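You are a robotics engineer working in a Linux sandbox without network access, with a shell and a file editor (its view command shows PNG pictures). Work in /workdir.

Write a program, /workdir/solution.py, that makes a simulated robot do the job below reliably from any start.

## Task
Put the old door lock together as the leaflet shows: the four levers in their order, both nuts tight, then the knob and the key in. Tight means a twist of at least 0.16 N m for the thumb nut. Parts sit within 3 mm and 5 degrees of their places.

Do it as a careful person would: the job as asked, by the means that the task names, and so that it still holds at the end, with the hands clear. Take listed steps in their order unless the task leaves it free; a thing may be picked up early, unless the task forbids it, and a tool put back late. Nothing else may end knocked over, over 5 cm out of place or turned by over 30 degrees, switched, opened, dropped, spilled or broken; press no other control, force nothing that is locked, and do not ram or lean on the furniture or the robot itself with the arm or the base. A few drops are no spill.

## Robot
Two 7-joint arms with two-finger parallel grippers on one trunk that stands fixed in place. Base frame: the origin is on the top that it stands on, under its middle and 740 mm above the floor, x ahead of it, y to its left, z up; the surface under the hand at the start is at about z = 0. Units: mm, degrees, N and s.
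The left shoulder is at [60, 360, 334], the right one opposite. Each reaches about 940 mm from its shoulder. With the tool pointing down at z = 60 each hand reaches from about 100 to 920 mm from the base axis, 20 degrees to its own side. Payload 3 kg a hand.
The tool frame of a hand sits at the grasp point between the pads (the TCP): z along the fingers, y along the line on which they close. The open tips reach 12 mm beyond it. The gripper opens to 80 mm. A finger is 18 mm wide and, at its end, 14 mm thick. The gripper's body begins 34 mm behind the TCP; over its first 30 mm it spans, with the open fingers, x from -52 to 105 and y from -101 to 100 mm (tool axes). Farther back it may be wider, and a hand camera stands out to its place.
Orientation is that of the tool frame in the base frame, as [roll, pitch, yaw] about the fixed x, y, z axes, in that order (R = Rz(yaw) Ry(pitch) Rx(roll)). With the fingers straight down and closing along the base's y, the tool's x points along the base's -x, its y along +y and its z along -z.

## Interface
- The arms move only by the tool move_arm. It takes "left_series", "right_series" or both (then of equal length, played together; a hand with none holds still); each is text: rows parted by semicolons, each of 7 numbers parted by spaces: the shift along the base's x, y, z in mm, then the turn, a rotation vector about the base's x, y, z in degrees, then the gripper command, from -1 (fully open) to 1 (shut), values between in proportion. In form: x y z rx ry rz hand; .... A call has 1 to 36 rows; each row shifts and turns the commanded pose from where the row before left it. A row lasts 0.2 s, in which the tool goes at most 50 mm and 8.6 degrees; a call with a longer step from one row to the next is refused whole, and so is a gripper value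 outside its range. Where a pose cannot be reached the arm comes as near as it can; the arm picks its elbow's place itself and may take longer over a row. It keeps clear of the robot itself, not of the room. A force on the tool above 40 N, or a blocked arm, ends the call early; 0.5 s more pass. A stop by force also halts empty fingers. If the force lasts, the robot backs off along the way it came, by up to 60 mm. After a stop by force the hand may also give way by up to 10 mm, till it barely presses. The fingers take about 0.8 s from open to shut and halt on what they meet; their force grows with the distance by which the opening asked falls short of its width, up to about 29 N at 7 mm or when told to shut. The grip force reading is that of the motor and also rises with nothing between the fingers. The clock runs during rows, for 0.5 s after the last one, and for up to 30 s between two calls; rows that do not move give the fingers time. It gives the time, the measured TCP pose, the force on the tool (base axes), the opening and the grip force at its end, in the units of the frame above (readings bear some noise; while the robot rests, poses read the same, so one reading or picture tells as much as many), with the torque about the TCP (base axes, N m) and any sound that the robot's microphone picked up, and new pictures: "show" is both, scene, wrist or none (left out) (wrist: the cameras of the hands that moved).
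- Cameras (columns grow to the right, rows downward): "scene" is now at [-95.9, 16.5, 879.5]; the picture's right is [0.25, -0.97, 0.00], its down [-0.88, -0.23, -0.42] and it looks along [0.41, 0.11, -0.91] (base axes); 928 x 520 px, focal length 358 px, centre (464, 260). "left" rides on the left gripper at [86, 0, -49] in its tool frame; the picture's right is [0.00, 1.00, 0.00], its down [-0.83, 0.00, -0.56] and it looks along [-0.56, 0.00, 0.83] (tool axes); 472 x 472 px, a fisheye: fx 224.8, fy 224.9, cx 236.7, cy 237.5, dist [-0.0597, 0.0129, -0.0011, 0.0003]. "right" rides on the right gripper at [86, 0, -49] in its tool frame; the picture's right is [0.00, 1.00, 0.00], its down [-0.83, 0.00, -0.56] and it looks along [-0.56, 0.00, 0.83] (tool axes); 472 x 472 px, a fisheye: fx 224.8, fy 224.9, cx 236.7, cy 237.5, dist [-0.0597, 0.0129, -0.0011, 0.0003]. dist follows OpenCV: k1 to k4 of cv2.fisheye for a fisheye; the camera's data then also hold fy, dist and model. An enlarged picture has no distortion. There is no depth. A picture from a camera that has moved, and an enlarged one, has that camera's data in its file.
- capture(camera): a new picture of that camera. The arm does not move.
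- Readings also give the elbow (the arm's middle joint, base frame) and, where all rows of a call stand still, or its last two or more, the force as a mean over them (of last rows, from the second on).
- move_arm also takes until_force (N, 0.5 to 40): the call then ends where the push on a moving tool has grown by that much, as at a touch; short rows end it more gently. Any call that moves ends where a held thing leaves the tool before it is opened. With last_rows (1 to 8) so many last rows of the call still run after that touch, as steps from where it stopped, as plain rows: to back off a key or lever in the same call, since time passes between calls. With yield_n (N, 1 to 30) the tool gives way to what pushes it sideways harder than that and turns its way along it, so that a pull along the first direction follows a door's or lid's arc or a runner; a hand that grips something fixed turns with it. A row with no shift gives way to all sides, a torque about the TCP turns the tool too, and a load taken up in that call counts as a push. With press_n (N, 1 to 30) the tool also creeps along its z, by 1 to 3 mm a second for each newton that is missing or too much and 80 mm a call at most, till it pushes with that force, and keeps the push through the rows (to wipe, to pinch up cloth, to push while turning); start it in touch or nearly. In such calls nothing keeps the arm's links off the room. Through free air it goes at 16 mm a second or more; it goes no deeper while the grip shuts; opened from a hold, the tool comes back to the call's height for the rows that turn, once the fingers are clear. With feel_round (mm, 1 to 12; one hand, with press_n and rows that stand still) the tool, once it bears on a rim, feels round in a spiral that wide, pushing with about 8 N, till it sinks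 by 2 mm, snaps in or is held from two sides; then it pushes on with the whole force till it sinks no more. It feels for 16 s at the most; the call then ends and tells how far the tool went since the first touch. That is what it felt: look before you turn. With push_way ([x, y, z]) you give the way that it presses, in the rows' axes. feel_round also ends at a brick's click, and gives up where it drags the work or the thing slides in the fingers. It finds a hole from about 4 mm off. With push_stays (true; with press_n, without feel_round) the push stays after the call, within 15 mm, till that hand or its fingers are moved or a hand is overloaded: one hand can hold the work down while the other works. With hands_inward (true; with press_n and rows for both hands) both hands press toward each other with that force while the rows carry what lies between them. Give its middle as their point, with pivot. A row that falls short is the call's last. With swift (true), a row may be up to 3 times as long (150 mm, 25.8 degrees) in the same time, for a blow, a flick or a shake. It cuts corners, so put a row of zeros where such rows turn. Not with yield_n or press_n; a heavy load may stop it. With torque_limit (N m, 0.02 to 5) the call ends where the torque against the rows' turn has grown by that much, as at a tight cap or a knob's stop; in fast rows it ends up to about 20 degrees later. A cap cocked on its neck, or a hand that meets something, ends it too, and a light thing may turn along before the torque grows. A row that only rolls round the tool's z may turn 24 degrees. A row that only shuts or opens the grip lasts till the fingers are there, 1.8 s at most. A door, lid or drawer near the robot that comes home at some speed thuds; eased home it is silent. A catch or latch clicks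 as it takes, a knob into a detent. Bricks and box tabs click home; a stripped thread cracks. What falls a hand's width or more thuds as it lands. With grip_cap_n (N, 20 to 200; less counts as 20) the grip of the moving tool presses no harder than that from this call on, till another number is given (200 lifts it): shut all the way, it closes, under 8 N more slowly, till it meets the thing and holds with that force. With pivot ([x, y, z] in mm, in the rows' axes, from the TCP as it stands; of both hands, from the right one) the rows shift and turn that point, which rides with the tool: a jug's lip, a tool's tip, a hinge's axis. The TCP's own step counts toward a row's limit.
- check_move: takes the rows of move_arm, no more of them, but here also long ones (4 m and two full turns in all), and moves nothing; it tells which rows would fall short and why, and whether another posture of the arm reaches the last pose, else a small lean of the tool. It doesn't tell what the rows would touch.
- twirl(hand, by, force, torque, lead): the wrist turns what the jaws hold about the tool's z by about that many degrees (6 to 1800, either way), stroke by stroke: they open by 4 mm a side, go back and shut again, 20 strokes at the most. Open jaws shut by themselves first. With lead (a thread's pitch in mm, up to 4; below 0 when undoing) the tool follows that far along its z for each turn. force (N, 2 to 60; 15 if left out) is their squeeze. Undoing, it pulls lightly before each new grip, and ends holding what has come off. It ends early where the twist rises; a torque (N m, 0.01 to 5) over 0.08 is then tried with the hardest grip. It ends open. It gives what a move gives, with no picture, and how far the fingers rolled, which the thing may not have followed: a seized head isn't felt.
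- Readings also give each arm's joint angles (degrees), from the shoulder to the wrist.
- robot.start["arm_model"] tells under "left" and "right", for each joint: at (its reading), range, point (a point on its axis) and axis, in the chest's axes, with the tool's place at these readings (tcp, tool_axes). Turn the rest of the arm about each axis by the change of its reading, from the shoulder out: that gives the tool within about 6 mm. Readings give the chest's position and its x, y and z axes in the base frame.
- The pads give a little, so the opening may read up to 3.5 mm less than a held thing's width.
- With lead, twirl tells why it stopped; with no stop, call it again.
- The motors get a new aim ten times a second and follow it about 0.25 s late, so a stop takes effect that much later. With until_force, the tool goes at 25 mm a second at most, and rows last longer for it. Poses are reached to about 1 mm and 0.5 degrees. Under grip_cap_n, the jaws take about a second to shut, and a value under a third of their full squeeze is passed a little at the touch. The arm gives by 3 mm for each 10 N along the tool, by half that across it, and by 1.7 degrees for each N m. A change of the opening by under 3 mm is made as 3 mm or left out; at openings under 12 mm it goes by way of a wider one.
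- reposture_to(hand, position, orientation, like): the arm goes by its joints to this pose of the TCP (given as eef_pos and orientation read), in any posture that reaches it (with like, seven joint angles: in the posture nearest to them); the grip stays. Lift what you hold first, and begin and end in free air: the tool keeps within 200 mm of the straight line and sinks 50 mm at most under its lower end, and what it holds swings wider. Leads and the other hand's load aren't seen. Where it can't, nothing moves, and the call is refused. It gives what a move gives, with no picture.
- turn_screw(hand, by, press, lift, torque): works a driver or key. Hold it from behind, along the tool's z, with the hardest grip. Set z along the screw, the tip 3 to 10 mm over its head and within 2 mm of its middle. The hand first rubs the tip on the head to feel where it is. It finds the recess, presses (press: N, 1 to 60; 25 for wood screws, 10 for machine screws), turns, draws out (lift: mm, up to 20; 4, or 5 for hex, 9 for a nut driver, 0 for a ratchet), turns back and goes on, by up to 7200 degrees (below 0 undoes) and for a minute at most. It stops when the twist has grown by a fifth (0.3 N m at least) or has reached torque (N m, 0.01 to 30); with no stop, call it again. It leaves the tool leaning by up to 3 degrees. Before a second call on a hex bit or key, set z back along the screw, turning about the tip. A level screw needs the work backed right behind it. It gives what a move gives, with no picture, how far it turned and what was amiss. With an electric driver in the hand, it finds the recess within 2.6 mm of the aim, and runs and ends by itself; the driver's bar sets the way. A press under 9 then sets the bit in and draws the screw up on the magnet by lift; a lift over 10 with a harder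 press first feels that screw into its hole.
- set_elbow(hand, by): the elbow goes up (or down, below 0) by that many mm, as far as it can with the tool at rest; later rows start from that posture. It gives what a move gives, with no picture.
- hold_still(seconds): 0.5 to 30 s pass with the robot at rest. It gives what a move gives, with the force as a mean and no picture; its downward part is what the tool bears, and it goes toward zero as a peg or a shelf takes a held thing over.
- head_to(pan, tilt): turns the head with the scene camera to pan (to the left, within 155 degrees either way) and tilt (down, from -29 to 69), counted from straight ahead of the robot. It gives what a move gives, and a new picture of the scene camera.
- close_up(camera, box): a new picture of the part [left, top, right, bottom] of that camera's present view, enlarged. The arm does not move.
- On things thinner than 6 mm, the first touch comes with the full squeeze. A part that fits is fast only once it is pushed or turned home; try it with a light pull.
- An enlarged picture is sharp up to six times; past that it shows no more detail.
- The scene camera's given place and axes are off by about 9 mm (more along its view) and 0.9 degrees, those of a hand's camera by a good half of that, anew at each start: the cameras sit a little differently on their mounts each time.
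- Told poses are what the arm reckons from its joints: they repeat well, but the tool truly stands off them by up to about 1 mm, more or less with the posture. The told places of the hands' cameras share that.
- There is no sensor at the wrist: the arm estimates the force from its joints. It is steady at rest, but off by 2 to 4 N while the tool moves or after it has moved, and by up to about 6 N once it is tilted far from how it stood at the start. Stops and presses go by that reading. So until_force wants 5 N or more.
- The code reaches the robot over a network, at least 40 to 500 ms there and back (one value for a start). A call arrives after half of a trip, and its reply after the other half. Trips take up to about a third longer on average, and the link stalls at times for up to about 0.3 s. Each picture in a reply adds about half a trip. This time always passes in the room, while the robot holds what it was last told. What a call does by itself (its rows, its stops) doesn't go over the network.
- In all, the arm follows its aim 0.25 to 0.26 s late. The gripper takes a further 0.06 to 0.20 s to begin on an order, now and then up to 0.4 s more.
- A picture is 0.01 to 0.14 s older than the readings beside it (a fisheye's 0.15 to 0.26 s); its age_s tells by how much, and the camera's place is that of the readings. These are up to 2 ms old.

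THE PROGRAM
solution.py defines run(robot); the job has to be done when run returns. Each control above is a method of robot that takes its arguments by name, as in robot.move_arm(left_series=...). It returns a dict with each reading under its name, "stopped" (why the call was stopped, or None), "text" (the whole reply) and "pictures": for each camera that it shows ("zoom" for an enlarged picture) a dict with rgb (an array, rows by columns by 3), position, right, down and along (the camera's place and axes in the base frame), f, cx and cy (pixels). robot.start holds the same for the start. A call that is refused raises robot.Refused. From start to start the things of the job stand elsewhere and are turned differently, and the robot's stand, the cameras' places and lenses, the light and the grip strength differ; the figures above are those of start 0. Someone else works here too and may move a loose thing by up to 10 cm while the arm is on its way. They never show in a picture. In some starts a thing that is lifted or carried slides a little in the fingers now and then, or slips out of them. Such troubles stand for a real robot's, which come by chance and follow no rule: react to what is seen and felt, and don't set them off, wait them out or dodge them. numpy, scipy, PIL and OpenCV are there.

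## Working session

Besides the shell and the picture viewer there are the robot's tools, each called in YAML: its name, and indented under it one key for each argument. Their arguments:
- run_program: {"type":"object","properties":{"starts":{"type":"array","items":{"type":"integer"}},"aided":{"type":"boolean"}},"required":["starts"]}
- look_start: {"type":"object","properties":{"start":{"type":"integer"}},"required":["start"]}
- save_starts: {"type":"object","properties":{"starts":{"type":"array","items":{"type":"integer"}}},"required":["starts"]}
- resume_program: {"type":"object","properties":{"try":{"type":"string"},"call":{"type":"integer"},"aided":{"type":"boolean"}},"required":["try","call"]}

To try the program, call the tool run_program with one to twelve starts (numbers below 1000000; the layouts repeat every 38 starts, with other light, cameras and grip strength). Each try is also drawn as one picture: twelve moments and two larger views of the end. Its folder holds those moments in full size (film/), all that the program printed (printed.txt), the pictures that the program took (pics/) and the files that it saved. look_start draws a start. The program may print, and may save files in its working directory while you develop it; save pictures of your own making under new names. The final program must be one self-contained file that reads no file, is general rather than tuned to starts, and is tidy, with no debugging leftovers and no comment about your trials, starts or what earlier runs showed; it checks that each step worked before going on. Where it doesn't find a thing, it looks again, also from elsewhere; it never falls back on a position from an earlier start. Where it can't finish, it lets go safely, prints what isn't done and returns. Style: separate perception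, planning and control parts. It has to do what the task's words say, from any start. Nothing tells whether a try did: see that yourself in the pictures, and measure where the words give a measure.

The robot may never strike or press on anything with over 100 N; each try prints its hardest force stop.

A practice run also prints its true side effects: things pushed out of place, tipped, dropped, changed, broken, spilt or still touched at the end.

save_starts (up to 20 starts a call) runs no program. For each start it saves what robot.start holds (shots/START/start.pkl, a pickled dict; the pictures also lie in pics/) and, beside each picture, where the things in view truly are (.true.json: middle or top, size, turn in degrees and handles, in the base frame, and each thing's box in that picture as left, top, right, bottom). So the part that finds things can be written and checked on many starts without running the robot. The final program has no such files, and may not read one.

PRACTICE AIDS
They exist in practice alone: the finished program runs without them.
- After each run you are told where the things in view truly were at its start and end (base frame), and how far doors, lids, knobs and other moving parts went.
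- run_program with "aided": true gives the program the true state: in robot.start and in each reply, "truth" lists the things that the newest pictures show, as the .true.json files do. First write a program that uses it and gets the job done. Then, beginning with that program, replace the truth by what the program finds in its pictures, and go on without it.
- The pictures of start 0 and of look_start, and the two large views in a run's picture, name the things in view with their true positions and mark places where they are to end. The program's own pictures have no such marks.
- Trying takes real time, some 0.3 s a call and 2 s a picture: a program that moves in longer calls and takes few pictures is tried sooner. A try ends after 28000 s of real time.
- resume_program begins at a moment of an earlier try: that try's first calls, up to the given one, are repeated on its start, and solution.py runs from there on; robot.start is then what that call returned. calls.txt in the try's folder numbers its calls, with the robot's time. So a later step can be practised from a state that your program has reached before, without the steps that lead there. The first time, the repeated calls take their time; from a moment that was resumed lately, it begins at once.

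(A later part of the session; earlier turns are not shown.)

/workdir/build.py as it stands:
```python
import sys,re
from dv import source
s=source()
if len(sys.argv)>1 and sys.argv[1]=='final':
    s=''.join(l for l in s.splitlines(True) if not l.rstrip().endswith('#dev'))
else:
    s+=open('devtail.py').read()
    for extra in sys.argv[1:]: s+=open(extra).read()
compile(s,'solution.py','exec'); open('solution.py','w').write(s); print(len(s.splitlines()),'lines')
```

View /tmp/a.png

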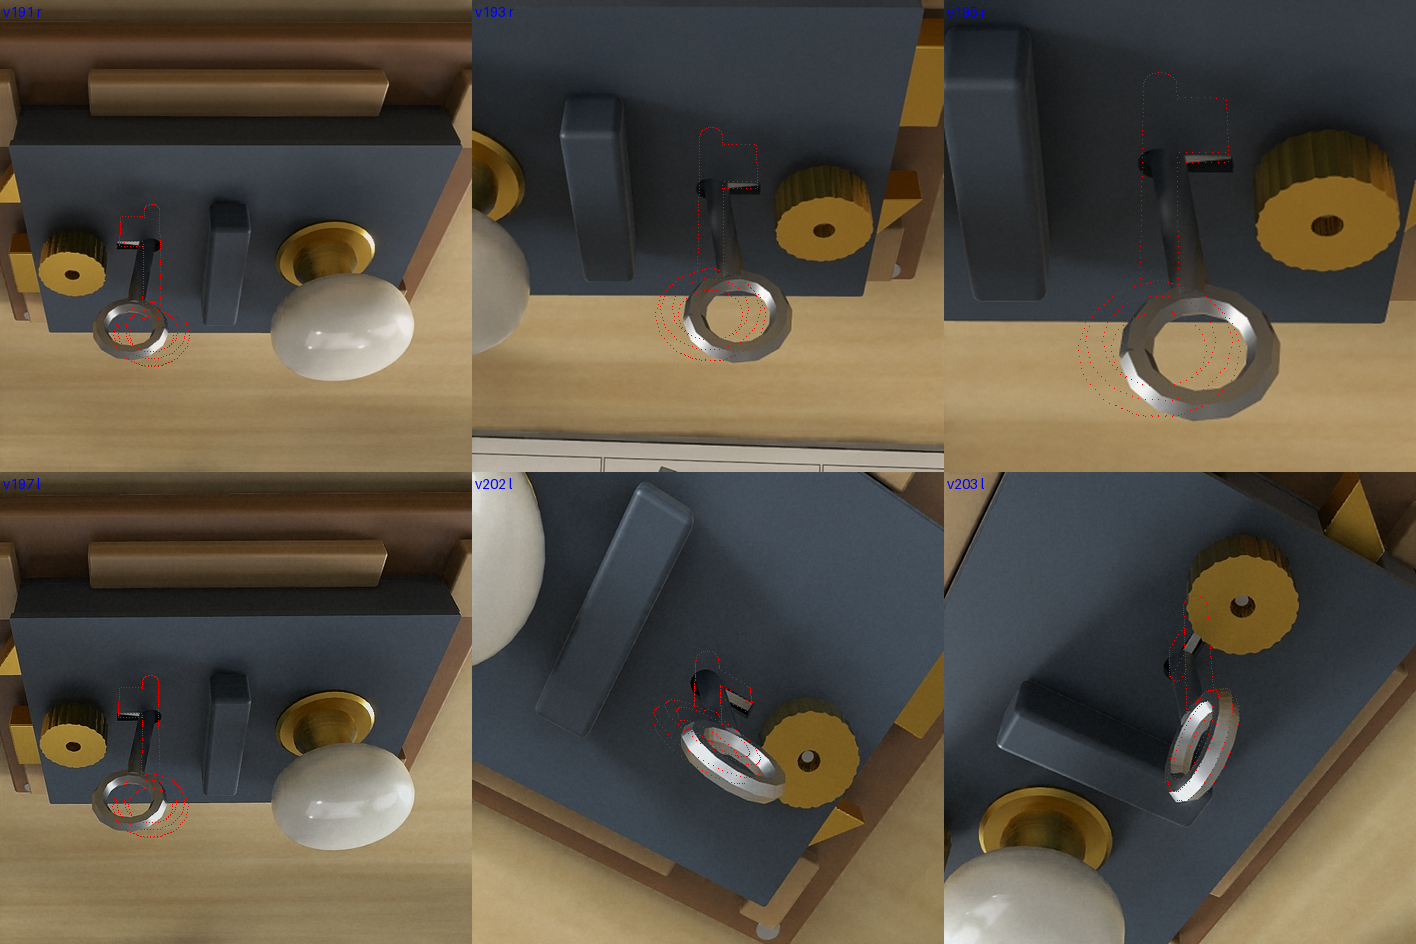

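```bash
cd /workdir; export OPENBLAS_NUM_THREADS=1; ls runs/042_start14/state_5* | tr '\n' ' '; awk '/^#(57[5-8]|589|59[0-9]|60[0-8]) /{p=1} /^#(579|609) /{p=0} p' runs/042_start14/replies.txt | grep -E "^#|^stopped|right_eef|right_ori|right_cont|right_finger" | cut -c1-60 | tr '\n' ' ' | sed -E 's/#/\n#/g; s/right_//g; s/\{.(left_)?series.: .[^a-z]*//g; s/ +/ /g' | cut -c1-190; echo; for r in runs/041* runs/042*; do awk '/===== key/,0' $r/log.txt | grep -E "\] (press|felt|sits)|track key" | sed -E 's/ +/ /g; s/^\[([0-9]+) [^]]*\]/\1/' | awk '/press|felt/{s=$0; n=0} /track key/{n++} /sits/{t=$0} END{print s, "| tracks after:", n, "|", t}' | cut -c1-170; done; cat resume.py
```

```text
runs/042_start14/state_546_hover_knob.pkl runs/042_start14/state_551_key.pkl runs/042_start14/state_575_hover_key.pkl 
#575 move_arm eef_pos: [355.2, 28.9, 107.9] orientation: [179.7, -0.2, -90.0] contact_force: [-0.1, -0.4, -0.9] finger_gap: 5.4 
#576 move_arm eef_pos: [355.2, 28.2, 82.5] orientation: [-179.8, 0.5, -90.0] contact_force: [-1.6, -0.9, 1.7] finger_gap: 5.4 
#577 move_arm eef_pos: [355.3, 28.2, 81.7] orientation: [-179.8, 0.5, -90.0] contact_force: [-0.9, 0.5, -0.3] finger_gap: 12.3 
#578 move_arm eef_pos: [355.2, 28.2, 127.3] orientation: [-179.8, 0.5, -90.0] contact_force: [-0.3, 1.1, -1.4] finger_gap: 12.3 
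#589 reposture_to {'hand': 'right', 'position': [365.1933774 eef_pos: [364.5, -578.4, 497.0] orientation: [-179.9, -17.7, 165.0] contact_force: [0.7, 0.4, -1.7] finger_gap: 12.3 
#590 reposture_to {'hand': 'left', 'position': [511.01407329 eef_pos: [365.1, -578.2, 496.8] orientation: [-179.8, -17.8, 165.0] contact_force: [0.8, 0.5, -1.9] finger_gap: 12.3 
#591 reposture_to {'hand': 'left', 'position': [355.20010281 eef_pos: [364.9, -578.3, 496.8] orientation: [-179.8, -17.8, 165.0] contact_force: [0.6, 0.7, -2.0] finger_gap: 12.3 
#592 move_arm eef_pos: [365.1, -578.1, 496.7] orientation: [-179.8, -17.8, 165.0] contact_force: [0.6, 0.7, -2.1] finger_gap: 12.3 
#593 move_arm eef_pos: [365.0, -578.2, 496.8] orientation: [-179.8, -17.8, 165.0] contact_force: [0.6, 0.7, -2.0] finger_gap: 12.3 
#594 move_arm eef_pos: [365.0, -578.2, 496.8] orientation: [-179.8, -17.8, 165.0] contact_force: [0.6, 0.6, -2.1] finger_gap: 12.3 
#595 move_arm eef_pos: [365.0, -578.2, 496.7] orientation: [-179.8, -17.8, 165.0] contact_force: [0.6, 0.7, -2.0] finger_gap: 12.3 
#596 move_arm eef_pos: [365.0, -578.2, 496.8] orientation: [-179.8, -17.9, 165.0] contact_force: [0.6, 0.7, -1.9] finger_gap: 12.3 
#597 reposture_to {'hand': 'left', 'position': [355.19301776 eef_pos: [365.0, -578.2, 496.8] orientation: [-179.8, -17.8, 165.0] contact_force: [0.6, 0.6, -2.0] finger_gap: 12.3 
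#598 move_arm eef_pos: [365.0, -578.2, 496.8] orientation: [-179.8, -17.8, 165.0] contact_force: [0.6, 0.7, -2.0] finger_gap: 12.3 
#599 move_arm eef_pos: [365.0, -578.2, 496.8] orientation: [-179.8, -17.8, 165.0] contact_force: [0.6, 0.6, -2.0] finger_gap: 12.3 
#600 move_arm eef_pos: [365.0, -578.2, 496.7] orientation: [-179.8, -17.8, 165.0] contact_force: [0.6, 0.7, -1.9] finger_gap: 12.3 
#601 move_arm eef_pos: [365.0, -578.2, 496.8] orientation: [-179.8, -17.8, 165.0] contact_force: [0.7, 0.6, -1.9] finger_gap: 12.3 
#602 move_arm eef_pos: [365.1, -578.2, 496.7] orientation: [-179.8, -17.9, 165.0] contact_force: [0.6, 0.7, -1.9] finger_gap: 12.3 
#603 reposture_to {'hand': 'left', 'position': [355.20010281 eef_pos: [365.0, -578.2, 496.7] orientation: [-179.8, -17.8, 165.0] contact_force: [0.7, 0.6, -1.9] finger_gap: 12.3 
#604 move_arm eef_pos: [365.0, -578.2, 496.8] orientation: [-179.8, -17.8, 165.0] contact_force: [0.7, 0.7, -1.9] finger_gap: 12.3 
#605 move_arm eef_pos: [365.0, -578.2, 496.8] orientation: [-179.8, -17.8, 165.0] contact_force: [0.6, 0.6, -2.0] finger_gap: 12.3 
#606 move_arm eef_pos: [365.0, -578.2, 496.7] orientation: [-179.8, -17.8, 165.0] contact_force: [0.6, 0.6, -1.9] finger_gap: 12.3 
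#607 move_arm eef_pos: [365.0, -578.2, 496.8] orientation: [-179.8, -17.8, 165.0] contact_force: [0.6, 0.7, -1.9] finger_gap: 12.3 
#608 move_arm eef_pos: [365.1, -578.2, 496.7] orientation: [-179.8, -17.9, 165.0] contact_force: [0.6, 0.6, -2.0] finger_gap: 12.3 

621 press [-0.03 0.07 -0.16 0.23 -0.18 0.13] [-1.3, -1.6, 1.8] | tracks after: 4 | 654 sits? key [ 1.08 -0.19 0.12 0.14 0.16 -0.53]
572 press [ 0.51 -0.09 0.52 0.07 -0. -0.24] [0.6, 2.4, 4.9] | tracks after: 1 | 578 sits? key [ 1.08 0.04 0.12 0.09 0.18 -0.42]
635 press [-0.09 -0.19 0.14 0.02 0.21 0.11] [-1.2, -0.7, 1.2] | tracks after: 1 | 642 sits? key [ 0.7 0.16 0.41 -0.56 -0.16 0.01]
602 press [ 0.44 0.56 0.14 -0.3 -0.33 -0.19] [-1.0, -0.3, 0.9] | tracks after: 1 | 609 sits? key [-0. 0.37 0.11 -0.16 -0.29 -0.21]
545 press [-0.53 0.28 -0.09 -0.07 0.15 0.29] [0.4, -0.5, 0.3] | tracks after: 1 | 551 sits? key [ 0.65 0.85 0.16 -0.01 0.35 -0.09]
606 press [ 0.26 -0.7 2.24 -0.15 0.15 -0.19] [-0.1, -0.7, 2.3] | tracks after: 1 | 612 sits? key [ 0.04 -0.38 0.11 -0.06 0.13 -0.85]
602 press [-0.1 0.71 -0.79 -0.28 0.25 0.07] [0.3, 1.6, 0.5] | tracks after: 5 | 638 sits? key [ 1.51 -0.04 0.44 0.11 -0.09 -0.07]
646 press [-0.39 -0.22 -0.07 -0.01 0.29 0.04] [-1.4, -1.1, 0.6] | tracks after: 1 | 652 sits? key [ 0.33 -0.42 0.01 -0. 0.48 0.18]
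684 press [ 0.05 -0.74 0. -0.16 0.44 -0.27] [-1.0, -1.8, 2.3] | tracks after: 1 | 690 sits? key [ 0.75 -0.63 0.13 0.17 0.01 -0.46]
596 press [-0.26 0.64 -0.28 0.09 -0.06 -0.05] [-1.3, -0.3, 0.9] | tracks after: 1 | 602 sits? key [-0.04 1.08 -0.09 -0.17 0.02 -0.12]
853 felt [ 1.73 -1.7 17.39 0.73 0.99 0.11] [-6.0, 4.2, 8.8] | tracks after: 0 | 790 sits? key [ 0.26 7.12 -0.54 -1.29 -0.58 -179.31]
639 press [-0.05 0.02 1.52 -0.34 0.02 -0.12] [0.1, 1.2, 1.4] | tracks after: 1 | 645 sits? key [ 0.85 0.14 0.41 0.17 0.07 -0.2 ]
# resume.py RUN CALL [extra.py]: builds a dev solution that goes on from the state saved at that call
import sys,glob,pickle,base64,os,subprocess
run=glob.glob('runs/'+sys.argv[1]+'*')[0]; f=sorted(glob.glob(run+'/state_%03d_*'%int(sys.argv[2])))[0]
st=pickle.load(open(f,'rb')); start=pickle.load(open(run+'/start.pkl','rb'))
for p in start['pictures'].values(): p.pop('rgb',None)
def plain(o):
    import numpy as np
    if isinstance(o,np.ndarray): return {'__a':o.tolist()}
    if isinstance(o,np.generic): return o.item()
    if isinstance(o,dict): return {k:plain(v) for k,v in o.items()}
    if isinstance(o,(list,tuple)): return [plain(v) for v in o]
    return o
open('/tmp/res_extra.py','w').write('\n_SAVED = %r\n'%base64.b64encode(pickle.dumps(plain((st,start)))).decode())
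subprocess.run(['python3','build.py','/tmp/res_extra.py']+sys.argv[3:]); print(run,f)
```

```bash
cd /workdir && wc -l src/*.py && cat src/g_job.py
```

```text
   132 src/a_head.py
   140 src/b_geo.py
   328 src/c_parts.py
   188 src/d2_scene.py
   534 src/d_see.py
   530 src/e_plan.py
   120 src/f_ctl.py
   574 src/g_job.py
  2546 total
class Lookout:
    """Brings the hands and their cameras about and keeps the scene up to date."""
    STATIONS = ((300, 570, 450), (320, 170, 450)), ((480, 650, 430), (470, 370, 480), (180, 90, 420))

    def __init__(self, body, scene, planner):
        self.body, self.scene, self.planner = body, scene, planner

    def travel(self, hand, tool, posture):
        """Brings a hand to a pose in free air, in about that posture."""
        if other_hand(hand) not in self.body.loads:
            self.park(other_hand(hand))
        with self.planner.attempt(hand, tool):
            (posture,), (reached,) = self.body.arms[hand].solve(tool[None], posture)
            if not reached:
                raise NoWay(f'the {hand} arm does not reach there')
            self._follow_route(hand, tool, posture)

    def park(self, hand):
        """Brings a hand out of the way, if it can get there."""
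        tool, posture = self.planner.parks[hand]
        if norm(self.body.tool(hand)[:3, 3] - tool[:3, 3]) > 10:
            with contextlib.suppress(NoWay):
                self._follow_route(hand, tool, posture)

    def _follow_route(self, hand, tool, posture):
        for stop in self.planner.route(hand, posture)[:-1]:
            self.body.swing(hand, self.body.arms[hand].chain(stop)[0][0], stop)
        self.body.swing(hand, tool, posture)

    def survey(self, stations):
        """Views of the table from stations (x, how far aside, z), with each hand on its own side."""
        views = []
        for hand, station in itertools.product(HANDS, stations):
            self.travel(hand, *self.planner.station(hand, *station))
            x, y = station[0], self.body.tool(hand)[1, 3]
            views.append(self.body.look(hand, raised(rectangle(x - 380, x + 400, y - 500, y + 500), 0), 0))
            for x0, y0 in itertools.product((x - 350, x + 10), (y - 400, y - 20)):
                views.append(self.body.look(hand, raised(rectangle(x0, x0 + 400, y0, y0 + 420), 0), 0))
        return views

    def views_of(self, point, reach, distance, slants, earlier=(), **options):
        """Views of all within reach of a point, each from another side."""
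        views = []
        for slant in slants:
            for _ in range(4):
                with contextlib.suppress(NoWay):
                    hand, tool, posture = self.planner.viewpoint(point, distance, [*earlier, *views], slant, **options)
                    self.travel(hand, tool, posture)
                    views.append(self.body.look(hand, point, reach))
                    break
        return views

    def view_of_pads(self, hand):
        self.body.set_opening(hand, 0)
        view = self.body.look(hand, carry(self.body.tool(hand), SHUT_PADS.corners), 12)
        self.body.set_opening(hand, FULL_OPENING)
        return view

    def explore(self):
        """Finds the table, the leaflet and the case, corrects the cameras, and looks for all the rest."""
        scene, views = self.scene, []
        for hand in HANDS:
            self.body.rise(hand, max(420 - self.body.tool(hand)[2, 3], 0))
        for stations in self.STATIONS:
            if scene['leaflet'].pose is None or scene['case'].pose is None:
                views += self.survey(stations)
                scene.table = table_extent(views, [scene['robot']])
                log('table', scene.table)  #dev
                if self.discover(scene['leaflet'], views, scene.table):
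                    scene.end_table_behind_leaflet()
                    self.discover(scene['case'], views, scene.table)
        if scene['case'].pose is None:
            raise Trouble('the leaflet or the lock case is not found')
        scene.calibrate([view for hand in HANDS for view in self.views_of(
            scene['case'].middle, 105, 250, (10, 35, 35, 35, 25), hands=[hand], turned=True)],
            [self.view_of_pads(hand) for hand in HANDS])
        mark('calibrated')  #dev
        for thing in [scene['leaflet']] + scene.missing():
            self.discover(thing, views, scene.table)
        mark('explored')  #dev

    def discover(self, thing, views, area):
        """Searches the views for a thing and looks closely at the likely places; tells whether it is found."""
        tried = []
        for found in self.scene.candidates(thing, views, area):
            for score, pose in sorted(found, key=lambda item: -item[0])[:3]:
                middle = carry(pose, thing.shape.middle)
                log('candidate', thing.name, score, pose)  #dev
                if score > LIKELY and all(norm(middle - place) > 25 for place in tried):
                    tried.append(middle)
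                    self.scene.put(thing, pose)
                    if not thing.kind.loose or self.inspect(thing):
                        return True
        thing.pose = None
        return False

    def inspect(self, thing):
        """Looks closely at a thing from two sides; tells whether it is there."""
        reach = thing.shape.radius + 18
        views = self.views_of(thing.middle, reach, max(220, 2 * reach), (20, 30))
        thing.inspected = bool(views) and self.scene.refine(thing, views) > SEEN
        return thing.inspected

    def locate(self, thing):
        """Makes sure where a thing is: near its last place, or anywhere; tells whether it is found."""
        if thing.pose is not None:
            if thing.inspected or (thing.corners[:, 2].min() < 45 and self.inspect(thing)):
                return True
            place, thing.pose = thing.middle * [1, 1, 0], None
            if self.discover(thing, self.views_of(place, 170, 330, (10, 25)), area_round(place, 190)):
                return True
        return any(self.discover(thing, self.survey(stations), self.scene.table) for stations in self.STATIONS)

    def confirm(self, hand, thing):
        """Checks from where a hand is that a thing has not moved by much, and notes just where it is."""
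        view = self.body.look(hand, thing.corners, 10)
        if other_hand(hand) in self.body.loads:
            return self.confirm_offered(view, other_hand(hand))
        height, tilt = (0.02, 0.02) if thing.kind.rested(thing.pose) is not thing.pose else (0.5, 1.0)
        pose = self.scene.track(thing, [view], shift(*thing.middle), (3, 3, height, tilt, tilt, 4),
                                ((4, 4, 0, 0, 0, 5), 0.8))
        thing.inspected = pose is not None and np.max(norm(carry(pose, thing.shape.corners) - thing.corners)) < 6
        if thing.inspected:
            thing.pose = pose
        return thing.inspected

    def confirm_offered(self, view, giver):
        """Notes where a thing is that one hand holds out, as the other one sees it; tells whether it shows."""
        thing = self.body.loads[giver][0]
        own = self.body.look(giver, thing.corners, 8)
        own.blinds, view.blinds = (own.blinds + view.blinds,) * 2
        self.regard(giver, [own, view])
        pose = self.scene.track(thing, [view], shift(*thing.middle), (1.5, 1.5, 1.5, 1.5, 1.5, 1.5),
                                ((2, 2, 2, 0, 0, 0), 0.6), ((5, 5, 5, 4, 4, 4), 1.4))
        if pose is not None:
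            thing.pose = pose
            self.body.bear(giver, thing)
        return pose is not None

    def regard(self, hand, views=()):
        """Measures how a held thing sits in the fingers. Views of the key on edge do not tell that."""
        thing = self.body.loads[hand][0]
        eyes = [view.eye for view in views] or [(self.body.tool(hand) @ self.body.cameras[hand].mount)[:3, 3]]
        if thing is self.scene['key'] and np.abs(unit(eyes - thing.middle) @ thing.pose[:3, 1]).max() < 0.25:
            return
        views = views or [self.body.look(hand, thing.corners, 8)]
        pose = self.scene.track(thing, views, self.body.tool(hand), (2, 0.5, 2, 1, 6, 2), ((2, 0, 2, 0, 5, 3), 0.6),
                                ((8, 0, 8, 0, 20, 10), 1.6), ((16, 0, 16, 0, 70, 0), 4.0))
        thing.pose = self.scene.right_way_round(thing, thing.pose if pose is None else pose, views)
        self.body.bear(hand, thing)

    def side_views(self, hand):
        """The other hand's view of a held key or knob, whose lower end the holding hand sees badly."""
        thing, tool = self.body.loads[hand][0], self.body.tool(hand)
        views = self.views_of(thing.middle, 45, 260, [55], hands=[other_hand(hand)],
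                              along=thing.pose[:3, 1] if thing is self.scene['key'] else None)
        for view in views:
            view.blinds.append((gripper_shape(round(self.body.opening(hand))), tool))
        return views

    def sight_lock(self, views):
        """Measures where the lock is as a hand sees it in the posture that it has now; tells whether it shows."""
        offset = self.scene.lock_offset(views)
        self.scene.put(self.scene['case'], offset @ self.scene['case'].pose)
        return not np.array_equal(offset, np.eye(4))

    def sight_lock_past(self, hold):
        """The same from beside the lock, for a hand whose load would hide it from above."""
        for tool in self.planner.lookouts_past(hold):
            self.travel(hold.hand, tool, hold.posture)
            if self.sight_lock([self.body.look(hold.hand, self.scene['case'].corners, 6)]):
                break

    def place_is_free(self, hand, thing, pose):
        """Whether bare wood shows where a held thing is to be laid."""
        spots = carry(pose, thinned(thing.shape.cloud, 60))[:, None] * [1, 1, 0] + lattice((-15, 15), (-15, 15), [0])
        spots = spots.reshape(-1, 3)
        view = self.body.look(hand, spots, 10)
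        spots = spots[view.shows(spots, [thing])]
        odd = spots[view.look_up(view.colours['wood'], view.project(spots)[0]) < 0.2]
        log('place', len(odd), len(spots))  #dev
        if len(odd) > 0.08 * len(spots):
            self.scene.cluttered = np.concatenate([self.scene.cluttered, odd])
        return len(odd) <= 0.08 * len(spots)


class Handler:
    """Takes things, hands them over, lays them down and lets go of them."""

    def __init__(self, lookout):
        self.lookout, self.body, self.scene, self.planner = lookout, lookout.body, lookout.scene, lookout.planner

    def take(self, thing, hold, spare):
        """Grips a thing by a hold, having looked at it twice on the way in."""
        hand, opening = hold.hand, np.clip(hold.width + 2 * spare, 12, FULL_OPENING)
        self.lookout.travel(hand, thing.pose @ hold.grip @ shift(z=-STANDOFF), hold.posture)
        self.body.set_opening(hand, opening)
        for gap in (22, 0):
            with self.planner.attempt(hand, self.body.tool(hand)):
                if not self.lookout.confirm(hand, thing):
                    raise Trouble(f'the {thing.name} is no longer where it was')
            goal = thing.pose @ hold.grip @ shift(z=-gap)
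            if not gap:
                self.body.settle(hand, goal @ shift(z=-20), np.zeros(3), 0.5)
            touched = self.body.feel_to(hand, goal, 4.5 if gap else 2.5)
            log('approach', gap, touched, step_between(goal, self.body.tool(hand)))  #dev
            with self.planner.attempt(hand, goal):
                if norm(self.body.tool(hand)[:3, 3] - goal[:3, 3]) > 2.5:
                    raise Trouble(f'the fingers do not get to the {thing.name}')
        if not touched and is_shallow(thing, hold):
            self.body.feel_to(hand, shift(z=-2.5) @ goal, 0.8, 5)
            log('deeper', step_between(goal, self.body.tool(hand)))  #dev
        self.body.set_opening(hand, 0)
        thing.inspected = False
        log('gap', self.body.opening(hand), hold.width)  #dev
        with self.planner.attempt(hand, goal):
            if not max(hold.width - 4.5, 0.8) < self.body.opening(hand) < hold.width + 2:
                self.body.set_opening(hand, opening)
                raise Trouble(f'the fingers did not close on the {thing.name} as they should')
        for neighbour in self.scene.neighbours(thing, 4):
            neighbour.inspected = False
        thing.pose = self.body.tool(hand) @ inverse(hold.grip)
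        self.body.bear(hand, thing)

    def pinch(self, tool, hold, spare):
        """Shuts and opens the fingers at a tool pose, which brings what is between them to their middle."""
        self.lookout.travel(hold.hand, tool @ shift(z=-STANDOFF), hold.posture)
        self.body.set_opening(hold.hand, hold.width + 2 * spare)
        if not self.body.feel_to(hold.hand, tool):
            self.body.set_opening(hold.hand, 0)
            self.body.set_opening(hold.hand, hold.width + 2 * spare)
        self.body.glide(hold.hand, tool @ shift(z=-STANDOFF), 15)

    def lift(self, hand):
        thing = self.body.loads[hand][0]
        self.draw_back(hand, np.clip(self.scene.ceiling - thing.corners[:, 2].min(), 30, STANDOFF))
        self.lookout.regard(hand)

    def draw_back(self, hand, height):
        self.body.glide(hand, shift(*self.planner.way_up(hand, height)) @ self.body.tool(hand), 15)

    def hold(self, hand):
        """The hold that a hand has now."""
        return Hold(hand, self.body.loads[hand][1], self.body.opening(hand) + 1, 0.0)

    def release(self, hand, spare):
        thing = self.body.loads.pop(hand)[0]
        self.body.set_opening(hand, np.clip(self.body.opening(hand) + 1 + 2 * spare, 12, FULL_OPENING))
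        return thing

    def hand_over(self, give, take):
        thing = self.body.loads[give.hand][0]
        self.lookout.travel(give.hand, give.pose @ give.grip, give.posture)
        self.lookout.regard(give.hand)
        self.take(thing, take, TABLE_SPARE)
        self.release(give.hand, 2 * TABLE_SPARE)
        self.body.glide(give.hand, self.body.tool(give.hand) @ shift(z=-STANDOFF), 15)
        self.lookout.park(give.hand)
        self.lookout.regard(take.hand)

    def lay_down(self, hold):
        """Lays a held thing on the table; tells whether it did, or found the place taken or the thing held otherwise."""
        hand, thing = hold.hand, self.body.loads[hold.hand][0]
        self.lookout.travel(hand, shift(z=STANDOFF) @ hold.pose @ hold.grip, hold.posture)
        if not self.lookout.place_is_free(hand, thing, hold.pose):
            return False
        self.lookout.regard(hand)
        goal = shift(z=3) @ hold.pose @ self.body.loads[hand][1]
        if turn_between(goal, self.body.tool(hand)) > self.body.SMALL_TURN - 3:
            return False
        self.body.feel_to(hand, shift(z=max(-bulk_height(goal), 0)) @ goal)
        self.set_down(hand, np.clip(bulk_height(self.body.tool(hand)) + 1, 1, 11))
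        return True

    def set_down(self, hand, depth):
        """Lowers a held thing till it touches something, lets go and draws back."""
        touched = self.body.feel_to(hand, shift(z=-depth) @ self.body.tool(hand), 1.5, 5)
        log('set down', touched, self.body.loads[hand][0].pose)  #dev
< truncated lines 289-293 >
...rong: what they hold is laid down, and they draw back."""
        for hand in HANDS:
            with contextlib.suppress(Trouble):
                if hand not in self.body.loads and self.body.commands[hand] == 1:
                    self.body.set_opening(hand, max(self.body.gaps.get(hand, 0) + 4, 12))
                if self.body.tool(hand)[2, 3] < 110:
                    self.draw_back(hand, min(120 - self.body.tool(hand)[2, 3], STANDOFF))
                elif len(self.body.loads) == 1 and hand not in self.body.loads:
                    self.body.glide(hand, self.body.tool(hand) @ shift(z=-30))
        for _, hand in itertools.product(range(3), HANDS):
            if hand in self.body.loads:
                with contextlib.suppress(Trouble):
                    self.lay_down(self.planner.plan(self.body.loads[hand][0], [self.hold(hand)], least=-2).hold)

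    def retire(self):
        """Leaves the hands empty and clear; what cannot be laid down is let go as low as there is room."""
        self.recover()
        for hand in list(self.body.loads):
            with contextlib.suppress(Trouble):
                self.set_down(hand, self.planner.room_below(hand) + 8)
        for hand in HANDS * 2:
            self.lookout.park(hand)


# ---------------------------------------------------------------------------------------------
# The job
# ---------------------------------------------------------------------------------------------

# A step of the leaflet. seat: the part's pose on its base; entry: how high over the seat it first meets the lock;
# drop: how high over the seat it is let go; home: under which height it can no longer rest on anything else;
# focus: its points that have to meet the lock, the main one first.
Step = namedtuple('Step', 'name base seat entry drop home focus')

STEPS = (
    Step('dead bolt', 'case', shift(-38, PIVOT[1], FLOOR), 18, 0, 4, [(38, 0, 0), (-40, 0, 0)]),
    *(Step(f'{material} lever', 'case', shift(-19, PIVOT[1], FLOOR + BOLT_PLATE + k * LEVER_PLATE),
           14.4 - k * LEVER_PLATE, max(5.8 - k * LEVER_PLATE, 3), max(9 - k * LEVER_PLATE, 4.8),
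           [(19, 0, 0), (-20, 0, 0)])
      for k, (material, *_) in enumerate(LEVERS)),
    Step('follower', 'case', shift(*KNOB_WAY, FLOOR), 3.4, 0, 1.7, [(0, 0, 0), (0, 15, 10), (0, -15, 10)]),
    Step('latch', 'case', shift(-16.5, LATCH_WAY, FLOOR), 18, 0, 3, [(-20, 0, 0), (-60, 0, 0), (60, 0, 0)]),
    Step('cover', 'case', shift(z=RIM), STUD_TOP - RIM, 0, 1.6, [(0, 0, 0), *raised(np.array(STUDS), 0)]),
    *(Step(f'{which} nut', 'case', shift(*stud, COVER_TOP), STUD_TOP - COVER_TOP, 4.3, 7.3, [(0, 0, 0), (0, 0, 15)])
      for which, stud in zip(('first', 'second'), STUDS)),
    Step('knob', 'follower', shift(z=5.5), 14.8, 0, 7, [(0, 0, 0), (0, 0, 20)]),
    Step('key', 'cover', shift(*KEY_WAY, FLOOR - RIM), 21, 0, 3.2, [(0, 0, 0), (-12, 0, 19), (0, 0, 66)]),
)


class Job:
    def __init__(self, robot):
        self.body = Body(robot)
        self.scene = Scene([arm.shoulder for arm in self.body.arms.values()])
        self.planner = Planner(self.body, self.scene)
        self.lookout = Lookout(self.body, self.scene, self.planner)
        self.handler = Handler(self.lookout)
        self.to_do = list(STEPS)
        watch(self)  #dev

    def run(self):
        try:
            self.lookout.explore()
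            while self.to_do:
                mark(self.to_do[0].name)  #dev
                if self.to_do[0].name == 'cover':
                    self.review(('black lever', 'follower'))
                self.do(self.to_do[0])
                self.to_do.pop(0)
        except Exception as trouble:
            log('STOPPED', trouble, '' if isinstance(trouble, Trouble) else __import__('traceback').format_exc())  #dev
            print(f'Stopped, because {trouble}. Not done: {", ".join(step.name for step in self.to_do)}.')
        self.handler.retire()

    def do(self, step):
        """Brings a part to its seat, trying again where something goes wrong."""
        thing, reason = self.scene[step.name], 'it could not be gripped as needed'
        for _ in range(24):
            try:
                if self.advance(step):
                    self.scene.lock.append(thing)
                    return
            except Lost:
                raise
            except Exception as trouble:
                log('TROUBLE', trouble, '' if isinstance(trouble, Trouble) else __import__('traceback').format_exc())  #dev
                reason, thing.inspected = trouble, False
                self.handler.recover()
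        raise Trouble(f'the {thing.name} does not come to its place ({reason})')

    def advance(self, step):
        """Does the next thing that a step needs; tells whether its part then sits in its place."""
        thing = self.scene[step.name]
        if self.body.loads:
            raise Trouble('what a hand holds cannot be laid down')
        self.find(thing)
        if 'nut' in step.name and self.lies_within(step, 7, 8):
            hand = self.tighten(step)
        elif self.lies_within(step, 6, 8) and self.check(step):
            return True
        else:
            hand = self.move(thing, step)
        if hand is None:
            return False
        return self.check(step, hand) or (thing.name == 'key' and self.straighten(step))

    def review(self, names):
        """Looks again at parts that later ones may have nudged, and puts them right if need be."""
        for step in STEPS:
            if step.name in names and not self.check(step):
                self.scene.lock.remove(self.scene[step.name])
                self.do(step)

    def find(self, thing):
        """Locates a thing; if it does not show, things that lie on others are laid aside first."""
        while not self.lookout.locate(thing):
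            on_top = [other for other in self.scene.others(*self.scene.lock)
                      if other.name in ('dead bolt', 'latch', 'cover') and other.corners[:, 2].max() > 26]
            if not on_top:
                raise Lost(f'the {thing.name} is not found')
            self.find(on_top[0])
            self.move(on_top[0])

    def seats(self, step):
        """The poses in which a part counts as in its place."""
        return self.scene[step.base].pose @ step.seat @ self.scene[step.name].kind.twins

    def seat(self, step):
        """The one of these poses that is turned most nearly as the part is."""
        seats = self.seats(step)
        return seats[turn_between(seats, self.scene[step.name].pose).argmin()]

    def lies_within(self, step, distance, angle):
        """Whether a part is thought to be that near to its seat."""
        thing, seat = self.scene[step.name], self.seat(step)
        miss = step_between(seat @ shift(*thing.shape.middle), thing.pose @ shift(*thing.shape.middle))
        log('sits?', step.name, miss)  #dev
        return norm(miss[:3]) < distance and norm(miss[3:5] if 'nut' in step.name else miss[3:]) < angle

    def move(self, thing, step=None):
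        """Takes a thing and brings it to its seat, or else a step nearer to it; with no step it is laid aside.
        Gives the hand, if it let go of the thing at its seat."""
        seats = shift(z=step.drop) @ self.seats(step) if step else None
        slant = 4 if 'nut' in thing.name else 20 if thing.name == 'knob' else 50
        takes, spare = self.planner.takes(thing)
        in_the_way = self.scene.burdens(thing) or ([] if takes else self.planner.blockers(thing))
        if in_the_way and (step or self.scene.burdens(thing)):
            log('in the way', in_the_way[0].name)  #dev
            self.find(in_the_way[0])
            self.move(in_the_way[0])
            return None
        if not takes:
            raise Trouble(f'there is no way to grip the {thing.name}')
        plan = self.planner.plan(thing, takes, seats, slant)
        hold = plan.hold.before
        log('plan', thing.name, plan.where, hold.hand, hold.grip, hold.cost, plan.hold.cost, hold.posture, plan.hold.posture)  #dev
        self.handler.take(thing, hold, spare)
        self.handler.lift(hand := hold.hand)
        for _ in range(4):
            plan = self.planner.plan(thing, [self.handler.hold(hand)], seats, slant + 3, least=-1)
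            log('then', plan.where, plan.hold.grip, plan.hold.pose)  #dev
            if plan.where == 'seat':
                if self.insert(step, plan.hold):
                    return hand
            elif plan.where == 'hand':
                self.handler.hand_over(plan.hold, plan.then)
                hand = plan.then.hand
            elif self.handler.lay_down(plan.hold):
                return None
        raise Trouble(f'there is no place for the {thing.name}')

    def pictures(self, step, hand):
        """A view of a part and the whole lock, and a close one of where they meet."""
        thing, focus = self.scene[step.name], np.array(step.focus, float)
        meeting = np.concatenate([carry(thing.pose, focus), carry(shift(z=step.entry) @ self.seat(step), focus[:1])])
        return [self.body.look(hand, np.concatenate([thing.corners, self.scene['case'].corners]), 4),
                self.body.look(hand, meeting, 16)]

    def aim(self, step, hand):
        """The tool pose that brings a held part to its seat, by what the hand's camera sees now."""
        views = self.pictures(step, hand)
        if step.name != 'cover':
            self.lookout.sight_lock(views)
        self.lookout.regard(hand, views + (self.lookout.side_views(hand) if step.name in ('knob', 'key') else []))
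        if step.base == 'follower':
            self.scene.sight_follower(views[1:])
        thing, grip = self.body.loads[hand]
        seat = self.seat(step)
        if 'nut' in step.name:
            seat = seat @ yaw(heading(inverse(seat) @ thing.pose))
        return seat @ grip

    def insert(self, step, hold):
        """Lowers a held part into its seat and lets go; tells whether it did, or found it held otherwise."""
        hand, thing, body = hold.hand, self.scene[step.name], self.body
        if step.name == 'cover':
            self.lookout.sight_lock_past(hold)
        self.lookout.travel(hand, shift(z=STANDOFF) @ hold.pose @ hold.grip, hold.posture)
        goal = self.aim(step, hand)
        if turn_between(goal, body.tool(hand)) > body.SMALL_TURN - 3:
            return False
        body.feel_to(hand, shift(z=step.entry + 9) @ goal)
        for _ in range(5):
            goal = self.aim(step, hand)
            point = carry(inverse(body.loads[hand][1]), np.array(step.focus[0], float))
            log('aim', step_between(body.tool(hand), goal), 'grip', body.loads[hand][1])  #dev
            body.settle(hand, shift(z=step.entry + 2.5) @ goal, point, 0.3)
            log('settled', step_between(body.tool(hand), goal))  #dev
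            mark('hover ' + step.name)  #dev
            if self.press_home(step, hand, goal):
                break
            body.rise(hand, goal[2, 3] + step.entry + 9 - body.tool(hand)[2, 3])
        else:
            raise Trouble(f'the {thing.name} does not go in')
        if 'nut' in step.name:
            self.screw_down(step, hand)
        else:
            self.handler.release(hand, SEAT_SPARE)
        thing.pose = self.seat(step)
        body.rise(hand, 45)
        return True

    def press_home(self, step, hand, goal):
        """Feels the held part down to its seat; tells whether it got there."""
        def is_home():
            return self.body.tool(hand)[2, 3] - goal[2, 3] < step.home

        self.body.feel_to(hand, shift(z=step.drop - 0.8) @ goal, 1.5)
        log('press', step_between(goal, self.body.tool(hand)), self.body.state[hand + '_contact_force'])  #dev
        if not is_home():
            self.body.feel_round(hand, 3, 8)
            log('felt', step_between(goal, self.body.tool(hand)), self.body.state[hand + '_contact_force'])  #dev
        return is_home()

    def tighten(self, step):
        """Grips a nut that is on its stud already and screws it down; gives the hand."""
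        nut = self.scene[step.name]
        holds = self.planner.holds(nut, nut.pose[None], self.planner.offers(nut), TABLE_SPARE, slant=10)[0]
        if not holds:
            raise Trouble(f'there is no way to grip the {nut.name}')
        self.handler.take(nut, holds[0], TABLE_SPARE)
        self.screw_down(step, holds[0].hand)
        self.body.rise(holds[0].hand, 45)
        return holds[0].hand

    def screw_down(self, step, hand):
        """Turns a nut down its stud till it is tight; where the fingers slide on it, a lesser twist has to show."""
        for by, torque in ((720, 0.25),) * 5 + ((90, 0.21), (90, 0.18)):
            if self.body.twirl(hand, by, torque, THREAD_PITCH):
                return
            deep = shift(*carry(self.seat(step), (FINGER_TIP + 4) * Z)) @ yaw(heading(self.body.tool(hand))) @ roll(180)
            self.body.feel_to(hand, deep, 2)
        raise Trouble(f'the {step.name} does not get tight')

    def straighten(self, step):
        """Stands a key upright that leans in the keyhole, by pinching its ring both ways; tells whether it sits."""
        key = self.scene[step.name]
        key.pose = self.seat(step)
        for across in (Y, X, Y):
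            offers = [offer for offer in self.planner.offers(key)
                      if offer.grip[2, 3] > 60 and abs(offer.grip[:3, 1] @ across) > 0.9]
            for hold in self.planner.holds(key, key.pose[None], offers, 9, slant=20)[0][:1]:
                self.handler.pinch(key.pose @ hold.grip, hold, 9)
        return self.check(step)

    def is_seated(self, step, hand):
        """Whether a hand's camera shows a part in its place."""
        thing, believed = self.scene[step.name], self.scene[step.name].pose
        views = self.pictures(step, hand)
        if thing is not self.scene['cover']:
            self.lookout.sight_lock(views)
        seat = thing.pose = self.seat(step)
        pose = self.scene.track(thing, views, shift(*thing.middle), (1.5, 1.5, 1.5, 3, 3, 3),
                                ((2, 2, 3, 0, 0, 3), 0.8), ((2, 2, 0, 6, 6, 0), 0.8))
        thing.pose = believed if pose is None else pose
        return pose is not None and self.lies_within(step, 2.4, 4)

    def check(self, step, hand=None):
        """Whether a part sits in its place, seen by the hand that brought it or else from other sides."""
        thing, views = self.scene[step.name], []
        along = self.seat(step)[:3, 1] if step.name == 'key' else None
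        if hand and along is None and self.is_seated(step, hand):
            return True
        for slant in (20, 30) if along is None else (50, 40):
            views += self.lookout.views_of(thing.middle, 60, 230, [slant], views, along=along)
            if views and self.is_seated(step, views[-1].camera.hand):
                return True
        thing.inspected = False
        return False


def run(robot):
    Job(robot).run()
```

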